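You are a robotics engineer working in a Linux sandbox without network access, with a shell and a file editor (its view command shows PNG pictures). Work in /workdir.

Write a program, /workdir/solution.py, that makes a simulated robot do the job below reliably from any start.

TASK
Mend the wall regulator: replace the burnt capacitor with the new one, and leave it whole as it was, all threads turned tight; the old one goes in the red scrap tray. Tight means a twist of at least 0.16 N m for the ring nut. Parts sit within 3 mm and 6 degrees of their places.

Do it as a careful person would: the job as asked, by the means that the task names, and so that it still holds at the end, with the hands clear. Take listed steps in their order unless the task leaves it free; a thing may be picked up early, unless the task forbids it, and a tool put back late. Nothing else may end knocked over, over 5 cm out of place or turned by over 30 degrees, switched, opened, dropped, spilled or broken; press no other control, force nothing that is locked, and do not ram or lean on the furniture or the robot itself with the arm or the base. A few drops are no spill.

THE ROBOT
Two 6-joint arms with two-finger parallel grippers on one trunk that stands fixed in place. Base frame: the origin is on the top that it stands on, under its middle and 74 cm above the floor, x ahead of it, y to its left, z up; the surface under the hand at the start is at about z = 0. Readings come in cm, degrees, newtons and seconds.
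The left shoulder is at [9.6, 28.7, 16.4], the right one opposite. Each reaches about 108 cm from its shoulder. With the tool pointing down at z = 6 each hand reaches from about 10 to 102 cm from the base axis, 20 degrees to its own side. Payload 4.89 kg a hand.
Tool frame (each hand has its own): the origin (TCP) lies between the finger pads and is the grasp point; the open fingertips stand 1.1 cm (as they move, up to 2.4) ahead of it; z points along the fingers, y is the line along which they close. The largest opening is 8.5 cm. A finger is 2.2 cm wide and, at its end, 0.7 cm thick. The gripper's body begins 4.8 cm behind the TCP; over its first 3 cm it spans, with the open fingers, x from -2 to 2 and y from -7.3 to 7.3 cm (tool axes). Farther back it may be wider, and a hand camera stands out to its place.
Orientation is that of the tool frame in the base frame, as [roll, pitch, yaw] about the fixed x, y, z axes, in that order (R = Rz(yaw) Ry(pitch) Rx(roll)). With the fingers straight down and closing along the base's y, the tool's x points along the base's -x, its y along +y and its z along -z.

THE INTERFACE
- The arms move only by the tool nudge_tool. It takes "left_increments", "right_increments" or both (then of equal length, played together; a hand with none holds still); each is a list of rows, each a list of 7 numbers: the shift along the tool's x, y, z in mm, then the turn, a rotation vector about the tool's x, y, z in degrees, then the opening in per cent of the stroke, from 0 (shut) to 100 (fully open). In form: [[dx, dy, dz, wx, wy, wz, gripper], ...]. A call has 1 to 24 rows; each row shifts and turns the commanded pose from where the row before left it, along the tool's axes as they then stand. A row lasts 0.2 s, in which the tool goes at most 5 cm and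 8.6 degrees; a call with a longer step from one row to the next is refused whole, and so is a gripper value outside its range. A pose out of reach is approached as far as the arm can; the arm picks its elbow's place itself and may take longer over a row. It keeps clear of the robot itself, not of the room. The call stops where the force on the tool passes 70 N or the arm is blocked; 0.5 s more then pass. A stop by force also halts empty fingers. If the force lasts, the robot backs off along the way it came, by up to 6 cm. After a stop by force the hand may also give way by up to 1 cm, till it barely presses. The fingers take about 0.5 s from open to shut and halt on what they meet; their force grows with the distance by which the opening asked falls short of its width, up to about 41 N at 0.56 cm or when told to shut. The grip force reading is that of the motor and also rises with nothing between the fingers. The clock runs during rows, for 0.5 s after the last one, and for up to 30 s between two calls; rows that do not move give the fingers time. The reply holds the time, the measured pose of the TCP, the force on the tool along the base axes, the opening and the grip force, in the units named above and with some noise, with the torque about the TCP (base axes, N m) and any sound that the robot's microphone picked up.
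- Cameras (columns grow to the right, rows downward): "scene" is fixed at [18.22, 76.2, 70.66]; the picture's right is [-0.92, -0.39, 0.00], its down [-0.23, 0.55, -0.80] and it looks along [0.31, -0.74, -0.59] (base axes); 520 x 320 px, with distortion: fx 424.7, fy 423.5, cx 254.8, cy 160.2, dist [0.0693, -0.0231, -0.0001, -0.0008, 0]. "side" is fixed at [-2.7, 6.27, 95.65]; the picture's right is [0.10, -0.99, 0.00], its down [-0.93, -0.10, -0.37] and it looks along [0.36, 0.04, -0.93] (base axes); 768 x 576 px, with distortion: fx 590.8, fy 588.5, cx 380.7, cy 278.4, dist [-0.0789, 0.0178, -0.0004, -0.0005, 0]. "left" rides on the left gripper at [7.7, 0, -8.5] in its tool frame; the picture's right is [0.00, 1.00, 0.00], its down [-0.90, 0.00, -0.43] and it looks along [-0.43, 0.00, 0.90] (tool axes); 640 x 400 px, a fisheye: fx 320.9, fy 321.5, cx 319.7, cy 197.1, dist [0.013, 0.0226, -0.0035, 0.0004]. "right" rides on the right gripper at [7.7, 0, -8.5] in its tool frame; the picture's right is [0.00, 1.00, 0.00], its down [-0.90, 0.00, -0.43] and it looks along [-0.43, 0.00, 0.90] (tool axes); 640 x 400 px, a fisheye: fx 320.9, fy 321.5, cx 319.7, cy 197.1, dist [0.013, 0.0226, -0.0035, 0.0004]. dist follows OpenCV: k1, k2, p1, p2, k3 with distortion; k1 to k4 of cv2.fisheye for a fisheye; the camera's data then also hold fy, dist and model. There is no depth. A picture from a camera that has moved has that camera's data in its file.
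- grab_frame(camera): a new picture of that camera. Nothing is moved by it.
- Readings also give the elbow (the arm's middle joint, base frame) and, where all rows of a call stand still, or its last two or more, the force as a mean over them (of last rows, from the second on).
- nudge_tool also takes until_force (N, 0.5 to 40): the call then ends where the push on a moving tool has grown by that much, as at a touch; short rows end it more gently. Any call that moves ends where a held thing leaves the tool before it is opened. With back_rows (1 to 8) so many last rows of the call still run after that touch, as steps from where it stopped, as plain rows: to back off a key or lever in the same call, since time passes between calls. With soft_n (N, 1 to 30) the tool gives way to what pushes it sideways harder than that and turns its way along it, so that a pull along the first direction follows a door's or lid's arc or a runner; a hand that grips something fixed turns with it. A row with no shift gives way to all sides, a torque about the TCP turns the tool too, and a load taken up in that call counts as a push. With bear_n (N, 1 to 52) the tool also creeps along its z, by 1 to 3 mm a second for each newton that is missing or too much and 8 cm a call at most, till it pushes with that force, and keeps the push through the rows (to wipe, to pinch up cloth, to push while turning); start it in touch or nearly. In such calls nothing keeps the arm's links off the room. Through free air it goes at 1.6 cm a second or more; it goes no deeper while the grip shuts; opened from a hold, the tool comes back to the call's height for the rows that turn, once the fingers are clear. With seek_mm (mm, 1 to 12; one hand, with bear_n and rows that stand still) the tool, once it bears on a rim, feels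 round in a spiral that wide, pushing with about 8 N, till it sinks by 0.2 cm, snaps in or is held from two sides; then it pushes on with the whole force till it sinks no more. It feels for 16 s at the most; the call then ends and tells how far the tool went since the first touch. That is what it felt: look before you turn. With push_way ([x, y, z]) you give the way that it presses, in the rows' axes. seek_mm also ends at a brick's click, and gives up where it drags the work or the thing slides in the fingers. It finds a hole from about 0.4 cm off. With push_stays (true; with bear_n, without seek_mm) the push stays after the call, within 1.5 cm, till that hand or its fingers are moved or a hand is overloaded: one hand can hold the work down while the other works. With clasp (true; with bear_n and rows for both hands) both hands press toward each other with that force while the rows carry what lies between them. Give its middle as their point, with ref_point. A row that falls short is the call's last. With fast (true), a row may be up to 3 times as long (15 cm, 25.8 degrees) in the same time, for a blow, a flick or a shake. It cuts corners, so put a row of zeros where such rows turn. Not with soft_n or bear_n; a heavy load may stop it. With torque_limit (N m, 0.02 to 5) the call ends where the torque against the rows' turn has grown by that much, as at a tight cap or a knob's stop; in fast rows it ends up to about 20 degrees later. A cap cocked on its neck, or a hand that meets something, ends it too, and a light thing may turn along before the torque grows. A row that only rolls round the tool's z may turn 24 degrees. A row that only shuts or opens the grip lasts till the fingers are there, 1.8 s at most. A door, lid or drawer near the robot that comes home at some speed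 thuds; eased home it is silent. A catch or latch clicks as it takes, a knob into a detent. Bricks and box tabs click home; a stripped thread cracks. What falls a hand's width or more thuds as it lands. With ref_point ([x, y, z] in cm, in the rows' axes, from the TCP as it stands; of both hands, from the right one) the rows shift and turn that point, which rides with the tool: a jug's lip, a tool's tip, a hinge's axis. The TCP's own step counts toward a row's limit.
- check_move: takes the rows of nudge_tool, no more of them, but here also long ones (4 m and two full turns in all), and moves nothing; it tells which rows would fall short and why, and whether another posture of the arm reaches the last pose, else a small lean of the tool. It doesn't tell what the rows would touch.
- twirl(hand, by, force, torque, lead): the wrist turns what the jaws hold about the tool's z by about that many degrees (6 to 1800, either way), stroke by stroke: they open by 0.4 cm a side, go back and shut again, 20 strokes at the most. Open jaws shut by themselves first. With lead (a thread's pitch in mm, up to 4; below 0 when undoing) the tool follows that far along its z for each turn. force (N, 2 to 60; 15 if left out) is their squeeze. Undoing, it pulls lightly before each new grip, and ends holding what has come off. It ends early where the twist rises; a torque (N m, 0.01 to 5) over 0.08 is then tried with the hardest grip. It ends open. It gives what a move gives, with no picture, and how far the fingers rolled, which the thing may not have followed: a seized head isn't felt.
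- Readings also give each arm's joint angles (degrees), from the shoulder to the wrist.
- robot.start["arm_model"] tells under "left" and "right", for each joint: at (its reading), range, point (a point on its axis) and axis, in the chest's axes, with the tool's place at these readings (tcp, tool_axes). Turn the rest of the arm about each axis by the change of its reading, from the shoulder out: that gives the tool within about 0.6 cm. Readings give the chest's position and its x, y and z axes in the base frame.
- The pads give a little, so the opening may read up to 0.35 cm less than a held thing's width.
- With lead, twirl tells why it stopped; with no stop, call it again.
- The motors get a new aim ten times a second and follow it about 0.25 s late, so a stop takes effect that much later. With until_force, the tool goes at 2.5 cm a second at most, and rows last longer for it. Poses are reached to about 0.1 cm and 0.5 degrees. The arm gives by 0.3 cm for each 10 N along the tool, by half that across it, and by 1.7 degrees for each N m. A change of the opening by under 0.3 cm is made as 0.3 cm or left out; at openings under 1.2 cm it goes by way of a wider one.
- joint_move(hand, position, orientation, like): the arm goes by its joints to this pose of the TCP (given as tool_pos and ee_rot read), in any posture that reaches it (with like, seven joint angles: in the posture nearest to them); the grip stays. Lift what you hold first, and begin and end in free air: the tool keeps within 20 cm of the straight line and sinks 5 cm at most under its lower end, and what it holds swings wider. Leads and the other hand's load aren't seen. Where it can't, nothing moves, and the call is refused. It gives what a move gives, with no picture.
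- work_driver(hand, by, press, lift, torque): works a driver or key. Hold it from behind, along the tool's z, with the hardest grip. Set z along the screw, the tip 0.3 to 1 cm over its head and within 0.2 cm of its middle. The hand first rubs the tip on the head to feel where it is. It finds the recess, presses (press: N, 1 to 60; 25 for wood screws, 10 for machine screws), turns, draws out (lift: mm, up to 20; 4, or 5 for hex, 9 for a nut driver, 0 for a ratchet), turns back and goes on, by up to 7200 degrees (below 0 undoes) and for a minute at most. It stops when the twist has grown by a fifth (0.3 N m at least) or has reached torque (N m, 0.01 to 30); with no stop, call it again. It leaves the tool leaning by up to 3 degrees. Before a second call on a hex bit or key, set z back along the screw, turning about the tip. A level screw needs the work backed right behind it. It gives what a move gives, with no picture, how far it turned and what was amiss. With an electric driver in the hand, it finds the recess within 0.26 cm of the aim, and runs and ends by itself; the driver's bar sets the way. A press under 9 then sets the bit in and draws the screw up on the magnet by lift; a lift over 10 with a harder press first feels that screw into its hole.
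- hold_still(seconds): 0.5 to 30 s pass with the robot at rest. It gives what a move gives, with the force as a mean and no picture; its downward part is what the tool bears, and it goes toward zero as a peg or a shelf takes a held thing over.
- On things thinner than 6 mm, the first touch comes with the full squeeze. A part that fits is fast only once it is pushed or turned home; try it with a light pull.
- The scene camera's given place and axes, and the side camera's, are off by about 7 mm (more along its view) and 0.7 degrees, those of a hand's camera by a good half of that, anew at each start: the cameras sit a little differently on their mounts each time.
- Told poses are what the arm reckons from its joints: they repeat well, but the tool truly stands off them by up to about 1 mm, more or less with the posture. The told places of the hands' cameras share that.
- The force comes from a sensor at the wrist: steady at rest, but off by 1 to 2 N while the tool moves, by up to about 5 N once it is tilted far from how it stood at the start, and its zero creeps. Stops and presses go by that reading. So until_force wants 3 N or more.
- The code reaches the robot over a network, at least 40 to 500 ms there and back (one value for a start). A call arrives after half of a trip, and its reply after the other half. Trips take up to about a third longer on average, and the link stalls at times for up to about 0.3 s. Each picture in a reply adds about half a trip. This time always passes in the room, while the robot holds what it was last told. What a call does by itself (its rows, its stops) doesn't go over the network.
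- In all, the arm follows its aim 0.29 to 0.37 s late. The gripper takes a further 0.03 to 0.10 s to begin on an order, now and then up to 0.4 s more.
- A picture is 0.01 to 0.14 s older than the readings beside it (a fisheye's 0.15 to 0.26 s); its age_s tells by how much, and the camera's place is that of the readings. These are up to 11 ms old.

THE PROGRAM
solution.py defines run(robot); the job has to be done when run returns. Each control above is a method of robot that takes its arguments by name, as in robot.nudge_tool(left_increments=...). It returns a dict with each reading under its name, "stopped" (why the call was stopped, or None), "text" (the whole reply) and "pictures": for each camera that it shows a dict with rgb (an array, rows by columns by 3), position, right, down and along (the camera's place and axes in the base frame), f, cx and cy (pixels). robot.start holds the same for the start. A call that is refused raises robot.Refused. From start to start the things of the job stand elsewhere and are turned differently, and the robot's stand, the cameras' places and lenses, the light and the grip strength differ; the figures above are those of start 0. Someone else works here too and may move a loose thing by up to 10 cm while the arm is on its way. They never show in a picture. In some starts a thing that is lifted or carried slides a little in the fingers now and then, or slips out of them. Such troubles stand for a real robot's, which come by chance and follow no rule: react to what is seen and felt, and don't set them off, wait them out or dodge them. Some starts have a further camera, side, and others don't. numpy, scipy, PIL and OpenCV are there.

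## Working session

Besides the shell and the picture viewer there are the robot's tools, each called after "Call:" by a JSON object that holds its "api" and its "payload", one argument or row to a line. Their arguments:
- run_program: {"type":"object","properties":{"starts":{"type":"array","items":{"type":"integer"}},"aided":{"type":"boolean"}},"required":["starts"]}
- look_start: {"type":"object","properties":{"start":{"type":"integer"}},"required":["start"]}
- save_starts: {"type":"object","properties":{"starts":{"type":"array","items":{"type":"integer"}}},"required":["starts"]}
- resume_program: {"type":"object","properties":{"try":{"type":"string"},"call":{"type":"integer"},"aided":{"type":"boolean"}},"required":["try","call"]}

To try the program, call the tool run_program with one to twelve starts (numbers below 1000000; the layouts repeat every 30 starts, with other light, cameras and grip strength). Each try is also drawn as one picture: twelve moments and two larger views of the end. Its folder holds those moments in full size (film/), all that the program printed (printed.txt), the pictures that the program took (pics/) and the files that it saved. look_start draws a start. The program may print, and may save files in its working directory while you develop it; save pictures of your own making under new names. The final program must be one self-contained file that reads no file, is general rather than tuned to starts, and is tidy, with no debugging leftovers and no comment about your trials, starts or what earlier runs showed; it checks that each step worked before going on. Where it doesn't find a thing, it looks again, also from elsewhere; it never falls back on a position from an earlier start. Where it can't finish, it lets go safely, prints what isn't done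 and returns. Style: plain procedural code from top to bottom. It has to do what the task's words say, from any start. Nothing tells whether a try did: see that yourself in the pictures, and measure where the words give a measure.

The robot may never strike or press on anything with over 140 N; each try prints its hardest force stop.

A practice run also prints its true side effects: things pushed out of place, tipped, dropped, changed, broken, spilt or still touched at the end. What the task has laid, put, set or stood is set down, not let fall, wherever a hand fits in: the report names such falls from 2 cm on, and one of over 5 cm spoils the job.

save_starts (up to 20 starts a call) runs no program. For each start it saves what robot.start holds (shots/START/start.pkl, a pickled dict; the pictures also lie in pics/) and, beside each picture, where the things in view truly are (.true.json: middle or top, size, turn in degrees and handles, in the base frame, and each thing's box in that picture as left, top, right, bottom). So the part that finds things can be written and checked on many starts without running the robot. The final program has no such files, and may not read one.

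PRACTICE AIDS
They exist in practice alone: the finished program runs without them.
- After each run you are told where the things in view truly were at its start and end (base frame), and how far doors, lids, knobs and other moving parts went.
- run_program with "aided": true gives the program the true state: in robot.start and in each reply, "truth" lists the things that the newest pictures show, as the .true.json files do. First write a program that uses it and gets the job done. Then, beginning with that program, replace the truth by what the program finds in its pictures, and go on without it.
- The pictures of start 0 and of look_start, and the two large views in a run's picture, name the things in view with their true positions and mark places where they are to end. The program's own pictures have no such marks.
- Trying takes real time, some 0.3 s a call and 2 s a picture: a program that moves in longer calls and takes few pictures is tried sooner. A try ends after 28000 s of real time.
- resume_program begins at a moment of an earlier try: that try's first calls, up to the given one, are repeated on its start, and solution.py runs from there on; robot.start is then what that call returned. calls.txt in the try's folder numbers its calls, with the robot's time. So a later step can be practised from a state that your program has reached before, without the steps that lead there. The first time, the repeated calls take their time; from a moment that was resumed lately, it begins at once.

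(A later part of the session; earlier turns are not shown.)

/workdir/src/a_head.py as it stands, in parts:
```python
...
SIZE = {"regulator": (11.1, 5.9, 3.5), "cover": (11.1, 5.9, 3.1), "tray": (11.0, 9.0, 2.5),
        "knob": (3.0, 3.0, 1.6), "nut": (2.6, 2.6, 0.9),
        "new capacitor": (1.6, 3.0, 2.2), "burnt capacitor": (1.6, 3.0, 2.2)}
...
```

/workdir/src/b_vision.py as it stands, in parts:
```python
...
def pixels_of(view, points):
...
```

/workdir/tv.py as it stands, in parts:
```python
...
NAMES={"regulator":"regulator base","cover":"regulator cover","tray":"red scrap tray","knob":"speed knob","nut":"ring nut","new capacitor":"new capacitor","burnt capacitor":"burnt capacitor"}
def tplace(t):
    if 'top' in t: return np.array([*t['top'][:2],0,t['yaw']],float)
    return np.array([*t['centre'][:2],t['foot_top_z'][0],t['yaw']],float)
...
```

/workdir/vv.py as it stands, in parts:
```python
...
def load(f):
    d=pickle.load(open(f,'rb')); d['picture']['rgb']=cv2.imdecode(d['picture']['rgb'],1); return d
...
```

```bash
cd /workdir && cat src/d_steps.py
```

```text
# ---------------------------------------------------------------- handling things

def take(hand, name, place, grasp):
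    close_on(hand, grasp_pose(name, place, *grasp), grasp_width(name, grasp[0]), name,
             spare=1.2 if name in fitted and name != "cover" else 2.0)
    lift_off(hand, name, grasp)


def lift_off(hand, name, grasp):
    held[hand], job["grasp"] = name, grasp
    place = places.pop(name, None)
    if name == "regulator":
        job.setdefault("home", place)
    fitted.discard(name)


def fetch(name, targets, hands, tilts=(0,)):
    """Look at a loose thing and pick it up. Returns the hand and the target, or None if no grasp serves."""
    for _ in range(3):
        plan = plan_grasp(name, places[name], targets(), hands, tilts)
        if not plan:
            return None
        hand, (turn, _), _ = plan
        look(hand, name, places[name][3] + turn)
        plan = plan_grasp(name, places[name], targets(), [hand], tilts)
        if plan:
            take(hand, name, places[name], plan[1])
            return hand, plan[2]
    return None


def bring(name, targets):
    """Bring a loose thing to the first of the targets that a hand can serve."""
    fetched = fetch(name, targets, [job["worker"], OTHER[job["worker"]]], (0, 20, -20, 35, -35))
    if not fetched:
        raise Mishap(f"no hand can move the {name}")
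    set_down(*fetched)


def parking(name, yaw):
    """Free places near the regulator where the working hand can take a part up again from above."""
    hand, site = job["worker"], places["regulator"]
    partner = arm_shape(OTHER[hand], steadying_pose(site, "nut"))[0]
    found = []
    for place in free_places(name, [yaw], along(site, 5, 0)):
        poses = [grasp_pose(name, np.array([*place[:3], site[3]]), turn, 0) for turn in (0, 45, -45)]
        if all(clearance(hand, at_height(pose, height), partner) > 1 for pose in poses for height in (pose[2], HOVER)):
            found.append(place)
            if len(found) == 20:
                break
    return found


def park(hand):
    """Set the held part down beside the regulator."""
    name, partner = held[hand], partner_of(hand)
    spots = [place for turn in (0, 45, -45, 90, -90)
             for place in parking(name, pose_of(hand)[3] - job["grasp"][0] + turn)[:8]]
    for place in spots:
        goal = grasp_pose(name, place, *job["grasp"])
        if min(clearance(hand, goal, partner), clearance(hand, at_height(goal, HOVER), partner)) > 0.5:
            return set_down(hand, place)
    raise Mishap(f"there is no room to put the {name} down")


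def steady(part):
    """Pinch the regulator with the other hand for work on a part."""
    hand = OTHER[job["worker"]]
    pose = steadying_pose(places["regulator"], part)
    if job["steadying"] == hand:
        set_jaws(hand, SIZE["regulator"][1] + 1.4)
        if feel_down(hand, pose) or abs(set_jaws(hand, 0) - SIZE["regulator"][1]) > 0.35:
            raise Mishap("the regulator could not be held")
    else:
        close_on(hand, pose, SIZE["regulator"][1], "regulator")
        job["steadying"] = hand


def look_at_regulator():
    look(job["worker"], "regulator", places["regulator"][3])


def insert(hand, target):
    """Lower the held part onto its seat; where it stops short, feel for the way in."""
    name = held[hand]
    goal = grasp_pose(name, target, *job["grasp"])
    carry(hand, goal)
    feel_down(hand, at_height(goal, goal[2] - 0.4), gentle=2.2)
    for leeway in (0.2, 0.45):
        if pose_of(hand)[2] > goal[2] + leeway:
            nudge(hand, [row(hand)] * 3, bear_n=8, seek_mm=4)
    if abs(pose_of(hand)[2] - goal[2]) > 0.45:
        raise Mishap(f"the {name} stops {pose_of(hand)[2] - goal[2]:.1f} cm above its seat")


def press(hand, top, force):
    """Press on a top face with the shut fingertips. Returns the face's height and what was heard."""
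    goal = np.array([*top[:2], top[2] + tip_reach(0), pose_of(hand)[3], 0])
    set_jaws(hand, 0)
    travel(hand, at_height(goal, max(HOVER, goal[2] + 1.5)))
    if not feel_down(hand, at_height(goal, goal[2] - 0.6), gentle=1.5):
        raise Mishap("there is nothing to press on")
    heard = nudge(hand, [row(hand)] * 8, bear_n=force)["text"]
    height = pose_of(hand)[2] - tip_reach(0)
    glide(hand, [at_height(goal, max(HOVER, goal[2] + 2 + force / 25))], step=2)
    return height, heard


def fetch_part(name, above):
    """Pick a loose part up with the working hand, so that it can go to its seat. Returns that place."""
    def target():
        return [seat_of(name) + [0, 0, above, 0]]

    fetched = fetch(name, target, [job["worker"]])
    if not fetched:
        bring(name, lambda: parking(name, places["regulator"][3]))
        look_at_regulator()
        fetched = fetch(name, target, [job["worker"]])
    if not fetched:
        raise Mishap(f"the {name} is out of the working hand's reach")
    return fetched[1]


def wind(hand, degrees, step=24, **options):
    """Turn the held nut clockwise, following its thread."""
    count = int(np.ceil(abs(degrees) / step))
    rows = [row(hand, (0, 0, THREAD_PITCH * degrees / 360 / count), (0, 0, degrees / count))] * count
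    return nudge(hand, rows, **options)


def regrip_nut(hand, turn):
    """Open the fingers, roll the hand back to this turn against the regulator and grip the nut again."""
    degrees = wrap(pose_of(hand)[3] - places["regulator"][3]) - turn
    raised = max(job["nut raised"], 0.07 if turn > 0 else 0)
    rise = grasp_pose("nut", seat_of("nut"), 0, 0)[2] + raised - aims[hand][0][2]
    count = max(1, int(np.ceil(abs(degrees) / 24)))
    jaws[hand] = SIZE["nut"][0] + 1
    rows = [row(hand)] + [row(hand, turn=(0, 0, degrees / count))] * count + [row(hand, (0, 0, -rise))]
    jaws[hand] = 0
    nudge(hand, rows + [row(hand)])
    if abs(reading(hand, "gripper_width") - SIZE["nut"][0]) > 0.3:
        raise Mishap("the fingers lost the nut")


def seat(hand, name):
    """Note that a part sits in the regulator, and draw the hand off it."""
    fitted.add(name)
    let_go(hand, spare=1.0)


def check_seated(name, spot, force):
    """Press a part home and make sure by touch that its top is at the right height."""
    top = SEAT[name][1] + SIZE[name][2]
    height, heard = press(job["worker"], along(places["regulator"], spot, top), force)
    if abs(height - top) > 0.22:
        fitted.discard(name)
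        places[name] = seat_of(name) + [0, 0, height - top, 0]
        raise Mishap(f"the {name} is {height - top:.1f} cm off its height")
    return heard


def settle_regulator():
    """Have the regulator where both hands can work on it, seen from close by the working hand."""
    for attempt in range(3):
        if is_work_site(places["regulator"], 0 if attempt or mounts else 1.5):
            job["worker"] = "right" if wrap(places["regulator"][3]) < 0 else "left"
            if job["worker"] in mounts:
                look_at_regulator()
            else:
                calibrate(job["worker"])
            if is_work_site(places["regulator"], -0.3):
                return
        bring("regulator", work_sites)
    raise Mishap("there is no place where both hands can work")


# ---------------------------------------------------------------- the steps of the job

def pull_knob():
    if "knob" in fitted:
        settle_regulator()
        steady("knob")
        hand = job["worker"]
        take(hand, "knob", along(places["regulator"], SEAT["knob"][0] + 0.15, SEAT["knob"][1]), (0, 20))
        if glide(hand, [at_height(pose_of(hand), pose_of(hand)[2] + 3)], step=0.2, until_force=40)["stopped"]:
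            raise Mishap("the knob does not come off")
        park(hand)


def undo_nut():
    if "nut" in fitted:
        if job["steadying"] is None:
            settle_regulator()
        steady("nut")
        look_at_regulator()
        hand = job["worker"]
        close_on(hand, grasp_pose("nut", seat_of("nut"), -SWING, 0), SIZE["nut"][0], "nut", spare=1.2)
        for _ in range(22):
            wind(hand, -2 * SWING)
            job["nut raised"] += THREAD_PITCH * 2 * SWING / 360
            pose = pose_of(hand)
            if job["nut raised"] > THREAD_LENGTH:
                if not glide(hand, [at_height(pose, pose[2] + 1.5)], step=0.15, until_force=5)["stopped"]:
                    lift_off(hand, "nut", (SWING, 0))
                    park(hand)
                    break
                glide(hand, [pose], step=0.2)
            regrip_nut(hand, -SWING)
        else:
            raise Mishap("the nut does not come off")
    let_go(OTHER[job["worker"]])


def lift_cover():
    if "cover" in fitted:
        look_at_regulator()
        take(job["worker"], "cover", seat_of("cover"), (0, 0))
        park(job["worker"])


def tray_spots():
    tray = places["tray"]
    return [np.array([*along(tray, shift, 0.4)[:3], tray[3] + turn]) for shift in (0, 1.2, -1.2) for turn in (0, 90, 180, 270)]


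def in_tray(name):
    offset = turned(places[name][:2] - places["tray"][:2], -places["tray"][3])
    return places[name][2] < 1 and np.all(np.abs(offset) < np.array(SIZE["tray"][:2]) / 2 - 0.8)


def scrap_burnt_capacitor():
    name, hands = "burnt capacitor", [job["worker"], OTHER[job["worker"]]]
    plan = plan_grasp(name, seat_of(name) if name in fitted else places[name], tray_spots(), hands, turns=(0, 180))
    hand = plan[0] if plan else job["worker"]
    look(hand, "tray", pose_of(hand)[3])
    if name in fitted:
        look_at_regulator()
        plan = plan_grasp(name, seat_of(name), tray_spots(), hands, turns=(0, 180))
        hand = plan[0] if plan else job["worker"]
        take(hand, name, seat_of(name), plan[1] if plan else (0, 0))
        if plan:
            set_down(hand, plan[2])
        else:
            park(hand)
    if not in_tray(name):
        bring(name, tray_spots)
    look(hand, name, pose_of(hand)[3])
    if not in_tray(name):
        raise Mishap("the burnt capacitor is not in the tray")


def seat_new_capacitor():
    name = "new capacitor"
    look_at_regulator()
    if name not in fitted:
        insert(job["worker"], fetch_part(name, 0))
        seat(job["worker"], name)
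    check_seated(name, SEAT[name][0], 20)


def put_cover_on():
    look_at_regulator()
    if "cover" not in fitted:
        insert(job["worker"], fetch_part("cover", 0))
        seat(job["worker"], "cover")
    check_seated("cover", -1, 15)


def tighten_nut():
    settle_regulator()
    steady("nut")
    look_at_regulator()
    hand = job["worker"]
    if "nut" in fitted:
        close_on(hand, grasp_pose("nut", seat_of("nut") + [0, 0, 0.1, 0], SWING, 0), SIZE["nut"][0], "nut", spare=1.2)
    else:
        target = fetch_part("nut", THREAD_LENGTH)
        job["grasp"] = SWING, 0
        insert(hand, target)
        fitted.add(held.pop(hand))
        job["nut raised"] = THREAD_LENGTH
    for _ in range(18):
        unloaded = reading(hand, "wrist_torque")[2]
        if wind(hand, 2 * SWING, 24 if job["nut raised"] > 0.1 else 4, torque_limit=0.1)["stopped"]:
            break
        job["nut raised"] -= THREAD_PITCH * 2 * SWING / 360
        regrip_nut(hand, SWING)
    else:
        raise Mishap("the nut does not come up tight")
    if job["nut raised"] > 0.2:
        raise Mishap("the nut binds before it is down")
    for _ in range(14):
        nudge(hand, [row(hand, turn=(0, 0, 2))] + [row(hand)] * 2)
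        twist = reading(hand, "wrist_torque")[2] - unloaded
        if twist > TIGHT:
            break
    let_go(hand, spare=1.0)
    if twist < 0.7 * TIGHT:
        raise Mishap(f"the nut takes a twist of only {twist:.2f} N m")
    let_go(OTHER[hand])


def push_knob_on():
    hand = job["worker"]
    look_at_regulator()
    if "knob" not in fitted:
        insert(hand, fetch_part("knob", 0.12))
        seat(hand, "knob")
    for _ in range(4):
        askew = wrap(pointer_yaw(look(hand, "regulator", places["regulator"][3]), seat_of("knob")) - places["regulator"][3])
        if abs(askew) < 2.5:
            break
        pose = grasp_pose("knob", seat_of("knob") + [0, 0, 0.3, 0], np.clip(askew / 2, -60, 60), 0)
        close_on(hand, pose, SIZE["knob"][0], "knob", spare=1.2)
        glide(hand, [pose_of(hand) - [0, 0, 0, np.clip(askew, -120, 120), 0]])
        let_go(hand, spare=1.0)
    else:
        raise Mishap("the knob's pointer does not stay at OFF")
    if "heard" not in check_seated("knob", SEAT["knob"][0], 52):
        raise Mishap("the knob did not snap home")


def put_regulator_back():
    home = job.get("home")
    if home is not None:
        bring("regulator", lambda: [home])


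def recover(part):
    """After a mishap: put down what is held, free the hands and find the step's part again."""
    for hand in (job["worker"], OTHER[job["worker"]]):
        if held.get(hand) == "regulator":
            set_down(hand, free_places("regulator", [pose_of(hand)[3] - job["grasp"][0]], pose_of(hand))[0])
        elif hand in held:
            park(hand)
        let_go(hand)


def run(robot):
    job.update(robot=robot, reading=robot.start, steadying=None, worker="right")
    job.update({"nut raised": 0.0, "bare": np.ones(GRID.shape[:2], bool), "tall": np.full((*GRID.shape[:2], 1), 99.0)})
    jaws.update(left=STROKE, right=STROKE)
    aims.update({hand: measured(hand) for hand in SIDE})
    fitted.update(("knob", "nut", "cover", "burnt capacitor"))
    steps = [("find the things", survey, None),
             ("pull the knob off", pull_knob, "knob"),
             ("undo the ring nut", undo_nut, "nut"),
             ("lift the cover off", lift_cover, "cover"),
             ("put the burnt capacitor in the tray", scrap_burnt_capacitor, "burnt capacitor"),
             ("seat the new capacitor", seat_new_capacitor, "new capacitor"),
             ("put the cover on", put_cover_on, "cover"),
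             ("tighten the ring nut", tighten_nut, "nut"),
             ("push the knob on", push_knob_on, "knob"),
             ("put the regulator back", put_regulator_back, "regulator")]
    for number, (title, step, part) in enumerate(steps):
        for attempt in range(4):
            try:
                if attempt:
                    recover(part)
                step()
                print("done:", title)
                break
            except (Mishap, robot.Refused) as trouble:
                print(f"{title}: {trouble}")
        else:
            print("not done:", "; ".join(title for title, _, _ in steps[number:]))
            break
    for hand in SIDE:
        let_go(hand)
    for hand in SIDE:
        rest(hand)
```

```bash
cd /workdir && cat src/h_truth.py src/h_log.py tv.py vv.py lg.sh dry.py
```

```text
# ================================================================ harness: truth in place of vision
import pickle, time
NAMES={"regulator":"regulator base","cover":"regulator cover","tray":"red scrap tray","knob":"speed knob","nut":"ring nut","new capacitor":"new capacitor","burnt capacitor":"burnt capacitor"}
H={'n':0,'T':{},'t0':time.time()}
def take_view(hand):
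    r=job["robot"].grab_frame(camera=hand)
    T={t['name']:t for t in r.get('truth') or []}; H['T'].update(T)
    H['n']+=1
    return {"hand":hand,"picture":r["pictures"][hand],"truth":T,'n':H['n']}
def keep(view,name):
    p=dict(view['picture']); p['rgb']=cv2.imencode('.png',p['rgb'])[1]
    pickle.dump(dict(hand=view['hand'],picture=p,truth=view['truth'],name=name,fitted=set(fitted),places=dict(places),steadying=job['steadying']),open(f"view{view['n']:03d}.pkl",'wb'))
def tplace(t):
    if 'top' in t: return np.array([*t['top'][:2],0,t['yaw']],float)
    return np.array([*t['centre'][:2],t['foot_top_z'][0],t['yaw']],float)
def notice(view,name):
    keep(view,name)
    t=view['truth'].get(NAMES[name])
    if t is None: return False
    places[name]=tplace(t); print('   seen',view['n'],name,places[name],t.get('tilt')); return True
def fit_mount(views):
    for v in views: keep(v,'calib')
    mounts[views[0]['hand']]=np.zeros(6)
def pointer_yaw(view,place):
    return view['truth']['speed knob']['yaw']
def map_bench(views):
    for v in views: keep(v,'survey')
    t=H['T']['regulator leaflet']
    loc=turned(GRID-t['centre'][:2],-t['yaw'])
    blocked=(np.abs(loc)<np.array(t['size'][:2])/2).all(-1)
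    job['bare']=~blocked&(GRID[...,0]>0)&(GRID[...,1]>-48)&(GRID[...,1]<52)
    map_tall(blocked)

# ================================================================ harness: log
import time as _time
_nudge=nudge
_T0=_time.time()
def nudge(hand,rows,**o):
    try:
        return _nudge(hand,rows,**o)
    finally:
        r=job['reading']; import sys
        who=[]; f=sys._getframe(1)
        while f and len(who)<3: who.append(f.f_code.co_name); f=f.f_back
        extra=[l[:170] for l in r['text'].split('\n') if not l.startswith(('left_','right_','chest','time_s','left joints allow','right joints allow','stopped in row','stops so far'))]
        print(f"      t{r['time_s']:.0f} {hand[0]} {'<'.join(who)} n{len(rows)}",np.round(pose_of(hand),2).tolist(),'F',reading(hand,'force'),'Tz',reading(hand,'wrist_torque')[2],'w',reading(hand,'gripper_width'),reading(hand,'grip_force'),'STOP '+r['stopped'][:90] if r['stopped'] else '',extra or '')
_run=run
def run(robot):
    try: _run(robot)
    finally: print('real seconds',round(_time.time()-_T0),'cpu',round(_time.process_time()))
import sys,time
from vv import *
exec(open('src/a_head.py').read()+open('src/b_vision.py').read())
NAMES={"regulator":"regulator base","cover":"regulator cover","tray":"red scrap tray","knob":"speed knob","nut":"ring nut","new capacitor":"new capacitor","burnt capacitor":"burnt capacitor"}
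def tplace(t):
    if 'top' in t: return np.array([*t['top'][:2],0,t['yaw']],float)
    return np.array([*t['centre'][:2],t['foot_top_z'][0],t['yaw']],float)
def mk(f):
    d=load(f); return d,{"hand":d['hand'],"picture":d['picture'],**read_colours(d['picture']['rgb'])}
if __name__=='__main__':
  COL={"regulator":"pale","cover":"pale","nut":"pale","knob":"dark","new capacitor":"yellow","burnt capacitor":"yellow","tray":"red"}
  for run in sys.argv[1:]:
    print(run)
    for f in sorted(glob.glob(run+'/view*.pkl')):
        d,v=mk(f)
        for name in (('regulator','tray','new capacitor') if d['name']=='survey' else ['regulator'] if d['name']=='calib' else [d['name']]):
            if NAMES[name] not in d['truth']: continue
            tp=tplace(d['truth'][NAMES[name]]); col,size=COL[name],SIZE[name]
            if name=='regulator' and 'cover' not in d['fitted']: col,size='board',(11.1,5.9,.4)
            t0=time.time(); out=''
            for sc,p in likely_places(v,col,size,tp[2],np.ones(GRID.shape[:2])):
                q,s,sup=fit_outline(v,col,size,p); e=q-tp
                out+=f" | {sc:.2f} s{s:.3f} {sup:.2f} "+(f"({e[0]:.2f},{e[1]:.2f},{wrap(e[3],180):.1f})" if np.hypot(*e[:2])<1.5 else 'X')
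            print(f[-7:-4],d['hand'][0],name[:9].ljust(9),col[:4],f'{time.time()-t0:.2f}s',out)
import pickle,cv2,numpy as np,sys,glob
def load(f):
    d=pickle.load(open(f,'rb')); d['picture']['rgb']=cv2.imdecode(d['picture']['rgb'],1); return d
if __name__=='__main__':
    out,cols,scale=sys.argv[1],int(sys.argv[2]),float(sys.argv[3]); ims=[]
    for f in sys.argv[4:]:
        d=load(f); im=cv2.resize(d['picture']['rgb'][...,::-1],None,fx=scale,fy=scale,interpolation=cv2.INTER_AREA if scale<1 else cv2.INTER_CUBIC).copy()
        cv2.putText(im,f.split('/')[-2][-7:]+' '+f[-7:-4]+' '+d['name'],(4,14),0,.45,(0,0,255),1); ims.append(im)
    while len(ims)%cols: ims.append(ims[0]*0)
    cv2.imwrite(out,np.vstack([np.hstack(ims[i:i+cols]) for i in range(0,len(ims),cols)]))
#!/bin/bash
# lg.sh run [from_t to_t]: compact log
f=runs/$1/printed.txt
sed -e 's/STOP stopped in row \([0-9]*\) ([a-z]* hand): \(.\{0,28\}\).*/STOP \1 \2/' -e 's/^ *//' $f | awk -v a=${2:-0} -v b=${3:-99999} '/^t[0-9]/{t=substr($1,2)+0} (t>=a&&t<=b){print}' | cut -c1-220
import sys,pickle,time,io,contextlib,numpy as np,traceback
from scipy.spatial.transform import Rotation
from lay import things
SRC=''.join(open('src/'+f).read() for f in ('a_head.py','b_vision.py','c_plan.py','d_steps.py','h_truth.py'))
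class Fake:
    class Refused(Exception): pass
    def __init__(s,n,g):
        s.start=pickle.load(open(f'shots/{n}/start.pkl','rb')); s.r={k:v for k,v in s.start.items() if k!='pictures'}; s.g=g; s.t=0; s.n=0; s.least=9; s.where=''
    def check_move(s,**k): return {'text':'every row is in reach'}
    def grab_frame(s,camera): s.n+=1; s.t+=.5; return {'pictures':{camera:None}}
    def nudge_tool(s,**k):
        h='left' if 'left_increments' in k else 'right'; rows=k[h+'_increments']; assert 1<=len(rows)<=24
        p=np.array(s.r[h+'_tool_pos'],float); R=Rotation.from_euler('xyz',s.r[h+'_ee_rot'],degrees=True).as_matrix()
        f=sys._getframe(1); names=[]; loc={}
        while f: names.append(f.f_code.co_name); loc.setdefault(f.f_code.co_name,f.f_locals); f=f.f_back
        g=s.g; r=dict(s.r); r['stopped']=None; r['text']=''; s.r=r
        for w in rows:
            assert np.linalg.norm(w[:3])<=50 and (np.linalg.norm(w[3:6])<=8.6 or (abs(w[5])<=24 and np.hypot(w[3],w[4])<1e-6)),w
            assert 0<=w[6]<=100
            p=p+R@np.array(w[:3])/10; R=R@Rotation.from_rotvec(w[3:6],degrees=True).as_matrix(); s.t+=max(.2,np.linalg.norm(w[:3])/25 if 'until_force' in k else 0)
            r[h+'_tool_pos']=p.tolist(); r[h+'_ee_rot']=Rotation.from_matrix(R).as_euler('xyz',degrees=True).tolist(); g['job']['reading']=r
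            o=g['OTHER'][h]; c=g['clearance'](h,g['pose_of'](h),g['arm_shape'](o,g['pose_of'](o))[0],True)
            if c<s.least and s.t>12: s.least=c; s.where=(h,names[1:5],g['pose_of'](h).round())
        s.t+=.9
        if rows[-1][6]>0: r[h+'_gripper_width']=rows[-1][6]*.0853
        elif 'close_on' in loc: r[h+'_gripper_width']=loc['close_on']['width']
        elif 'steady' in loc: r[h+'_gripper_width']=5.9
        elif 'regrip_nut' in loc: r[h+'_gripper_width']=2.6
        elif 'press' in loc: r[h+'_gripper_width']=0
        if 'feel_down' in loc and names[2] in('set_down','insert','press'):
            r['stopped']='touch'; r[h+'_tool_pos'][2]=loc[names[2]]['goal'][2]
        if 'wind' in loc and 'tighten_nut' in loc and g['job']['nut raised']<.08: r['stopped']='torque'
        r[h+'_wrist_torque']=[0,0,.3 if names[1]=='tighten_nut' else 0]
        if 'bear_n' in k: r['text']='heard: snap'
        return r
def one(n,verbose=False):
    g={}; exec(SRC,g); T=things(n); rob=Fake(n,g); g['H']['T'].update(T); g['keep']=lambda *a:0
    log=[]
    def notice(view,name):
        if name not in g['places']: g['places'][name]=g['tplace'](T[g['NAMES'][name]])
        return True
    g['notice']=notice; g['pointer_yaw']=lambda v,p:p[3]
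    lo=g['lift_off']; sd=g['set_down']
    def lift_off(h,name,grasp): log.append(f"{h[0]}:{name[:5]}{grasp}"); lo(h,name,grasp)
    def set_down(h,place): log.append('>'+str(np.round(place[[0,1,3]]).astype(int).tolist()).replace(' ','')); sd(h,place)
    g['lift_off']=lift_off; g['set_down']=set_down
    t=time.time(); buf=io.StringIO()
    with contextlib.redirect_stdout(buf): g['run'](rob)
    bad=[l for l in buf.getvalue().split('\n') if l and not l.startswith('done')]
    print(n,f'cpu {time.time()-t:.0f} sim {rob.t:.0f} pics {rob.n} least {rob.least:.1f}',rob.where if rob.least<-.3 else '',' '.join(log).replace(', ',','),bad or '',flush=True)
for n in (map(int,sys.argv[1:]) if sys.argv[1:] else range(30)):
    try: one(n)
    except Exception: print(n); traceback.print_exc(); break
```

```bash
cd /workdir && ls runs && ls runs/022_start1 && python3 vv.py v/a.png 4 0.6 $(ls runs/022_start1/view*.pkl | head -16)
```

```text
003_start0
004_start0
005_start27
006_start27
007_start27
008_start29
009_start29
010_start29
011_start29
012_start29
013_start29
014_start29
015_start29
016_start29
017_start29
018_start29
019_start22
020_start0
020_start12
021_start7
022_start1
022_start12
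022_start16
022_start27
022_start29
calls.txt
film
film.png
pics
printed.txt
solution.py
view001.pkl
view002.pkl
view003.pkl
view004.pkl
view005.pkl
view006.pkl
view007.pkl
view008.pkl
view009.pkl
view010.pkl
view011.pkl
view012.pkl
view013.pkl
view014.pkl
view015.pkl
view016.pkl
view017.pkl
view018.pkl
view019.pkl
view020.pkl
view021.pkl
view022.pkl
view023.pkl
view024.pkl
view025.pkl
view026.pkl
view027.pkl
view028.pkl
```

View /workdir/v/a.png

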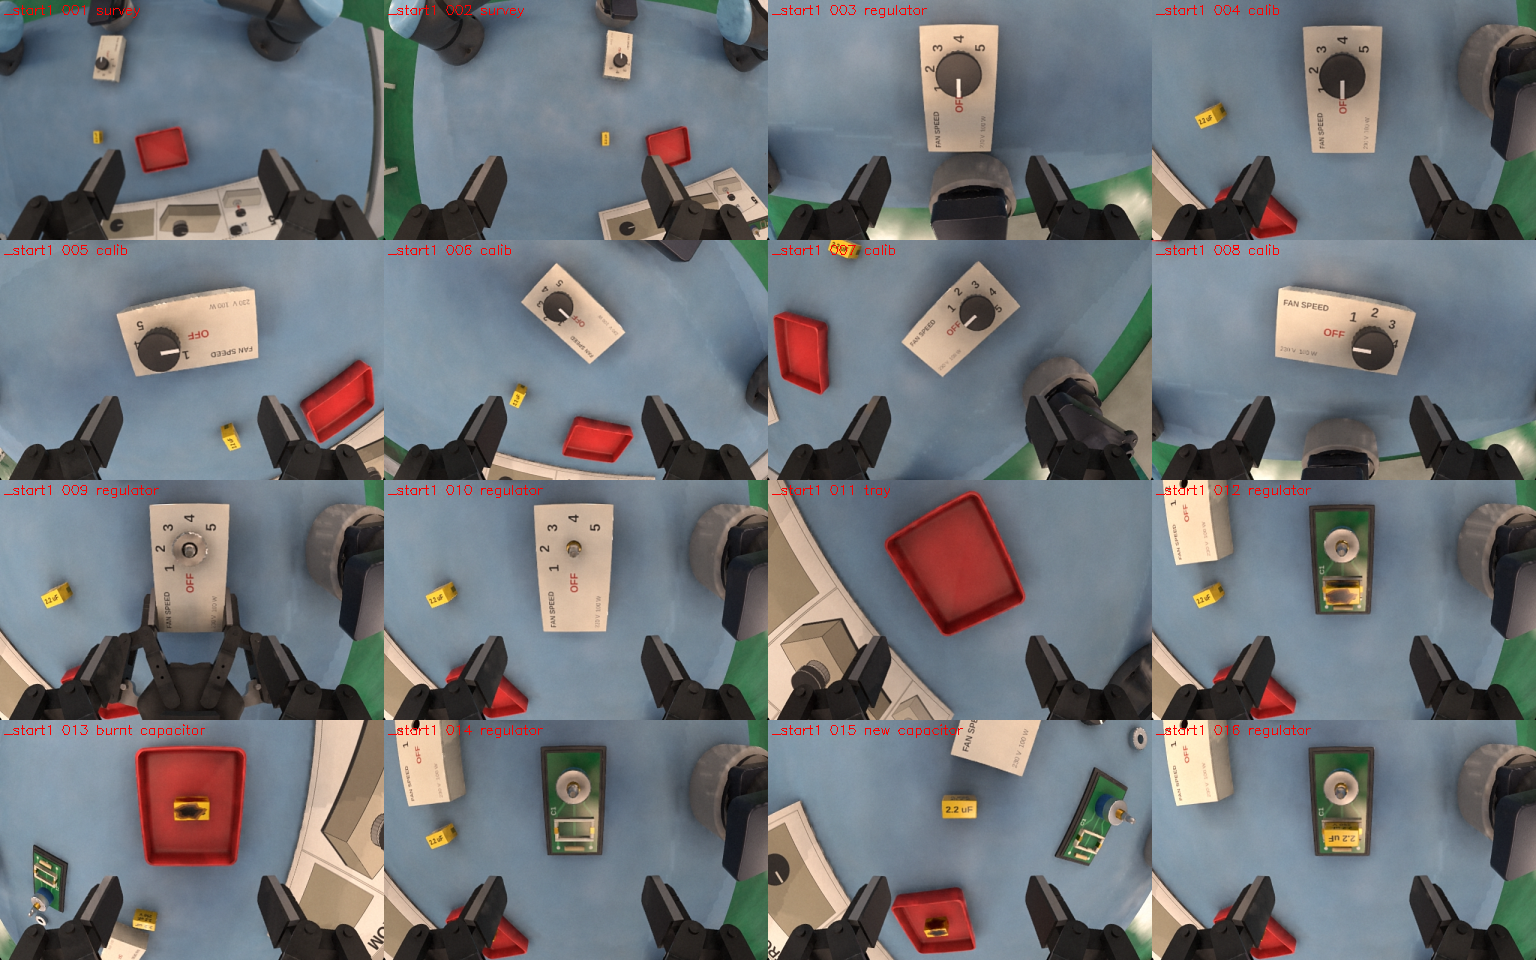

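```bash
cd /workdir && python3 vv.py v/a.png 4 0.6 $(ls runs/022_start1/view*.pkl | tail -12) && python3 vv.py v/b.png 4 0.6 $(for r in 020_start0 020_start12 022_start12 022_start16 022_start27 022_start29; do echo runs/$r/view001.pkl runs/$r/view002.pkl; done)
```

```text
(no output)
```

View /workdir/v/a.png

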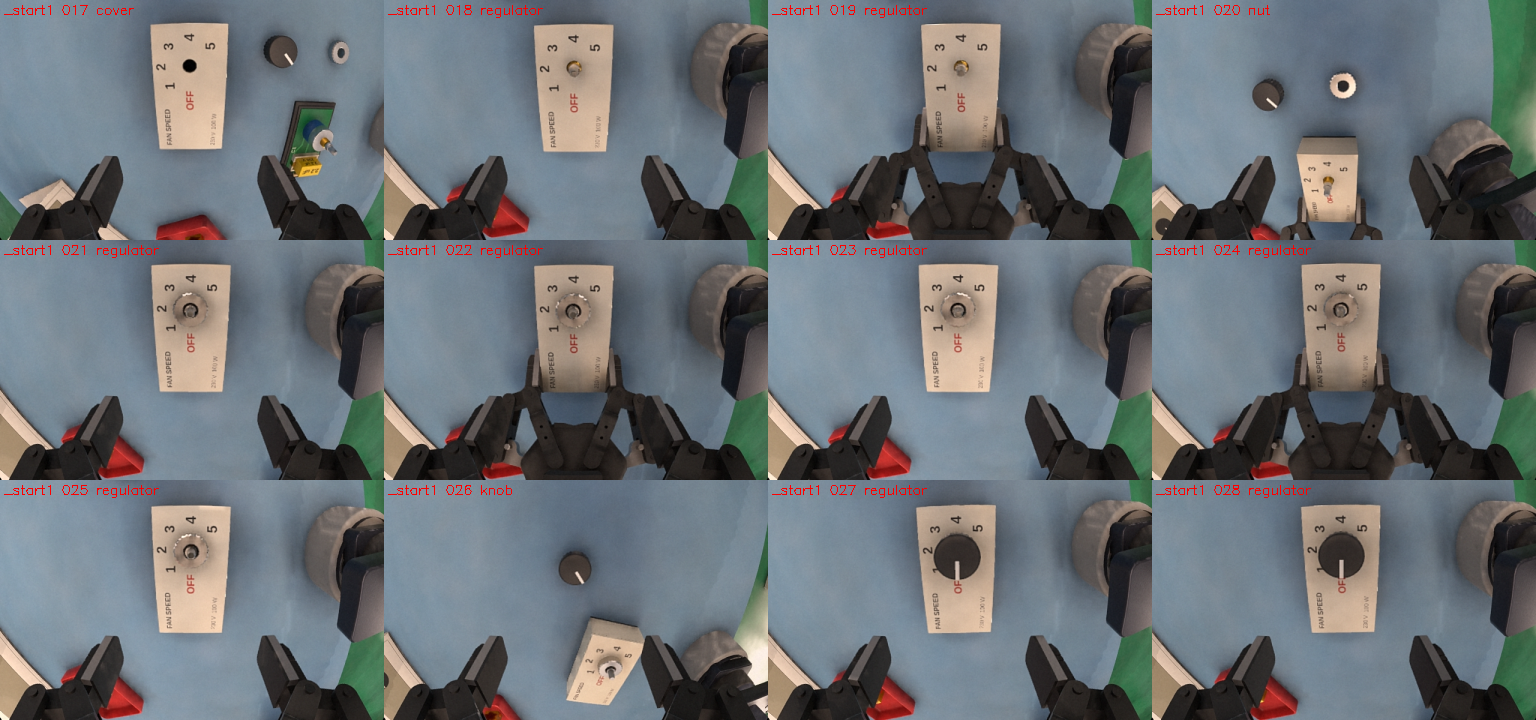

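View /workdir/v/b.png

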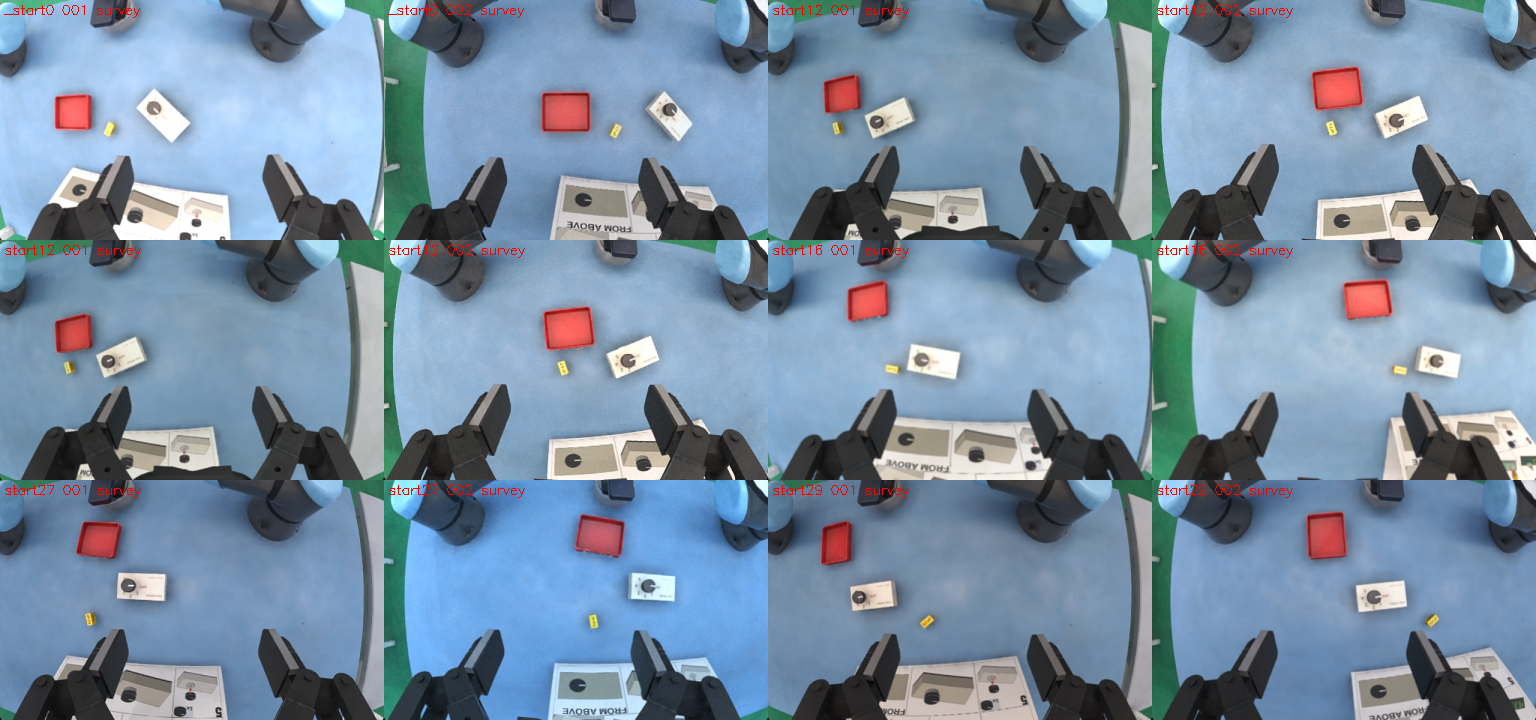

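```bash
cd /workdir && cat > zz.py <<'EOF'
# zoomed crops of a thing (by truth) in all saved views
import sys
from tv import *
name=sys.argv[1]; out=sys.argv[2]; ims=[]; only=len(sys.argv)>3 and sys.argv[3]=='own'
runs=sys.argv[4:] or glob.glob('runs/02[02]_*')
for run in sorted(runs):
  for f in sorted(glob.glob(run+'/view*.pkl')):
    d=load(f)
    if NAMES[name] not in d['truth'] or name in d['fitted']: continue
    if only and d['name']!=name: continue
    v={'hand':d['hand'],'picture':d['picture']}
    tp=tplace(d['truth'][NAMES[name]]); px=pixels_of(v,tp[:3]+[0,0,SIZE[name][2]/2])
    if not(20<px[0]<620 and 20<px[1]<380): continue
    im=cv2.getRectSubPix(d['picture']['rgb'],(90,90),tuple(px)); im=cv2.resize(im[...,::-1],None,fx=2,fy=2,interpolation=cv2.INTER_CUBIC).copy()
    cv2.putText(im,f.split('/')[-2].replace('start','')+' '+f[-7:-4],(2,12),0,.4,(0,0,255),1); ims.append(im)
ims=ims[:40]
while len(ims)%8: ims.append(ims[0]*0)
cv2.imwrite(out,np.vstack([np.hstack(ims[i:i+8]) for i in range(0,len(ims),8)]))
EOF
python3 zz.py nut v/a.png all
```

```text
(no output)
```

View /workdir/v/a.png

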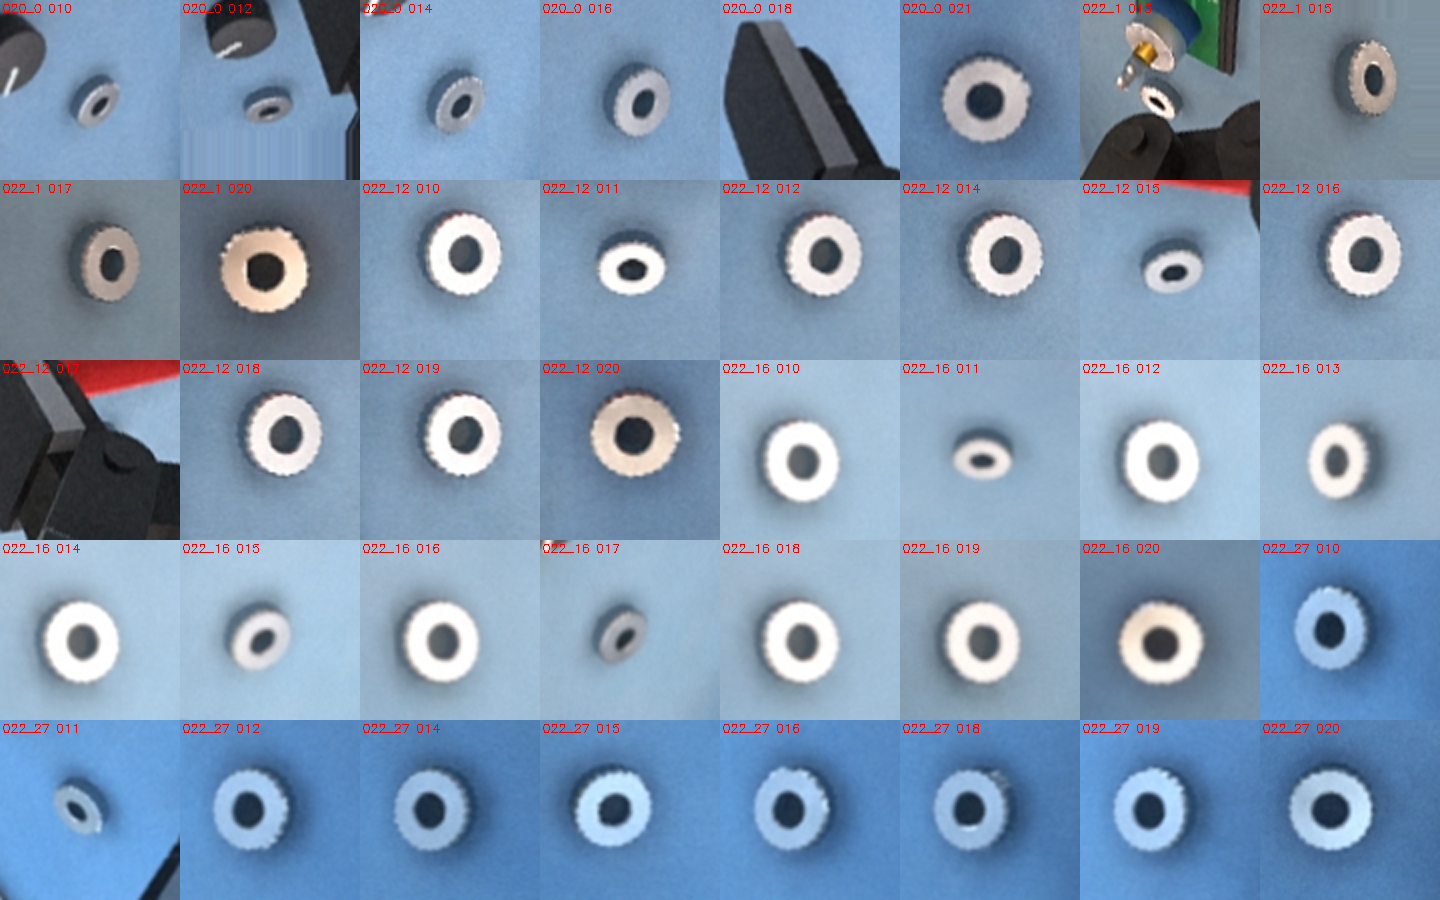

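```bash
cd /workdir && python3 zz.py "new capacitor" v/a.png all runs/022_start1 runs/022_start27 runs/022_start29 && python3 zz.py "burnt capacitor" v/b.png own && python3 zz.py knob v/c.png own && python3 zz.py "new capacitor" v/d.png own && python3 -c "
import cv2,numpy as np
cv2.imwrite('v/b.png',np.vstack([cv2.imread(f'v/{c}.png') for c in 'bcd']))"
```

```text
(no output)
```

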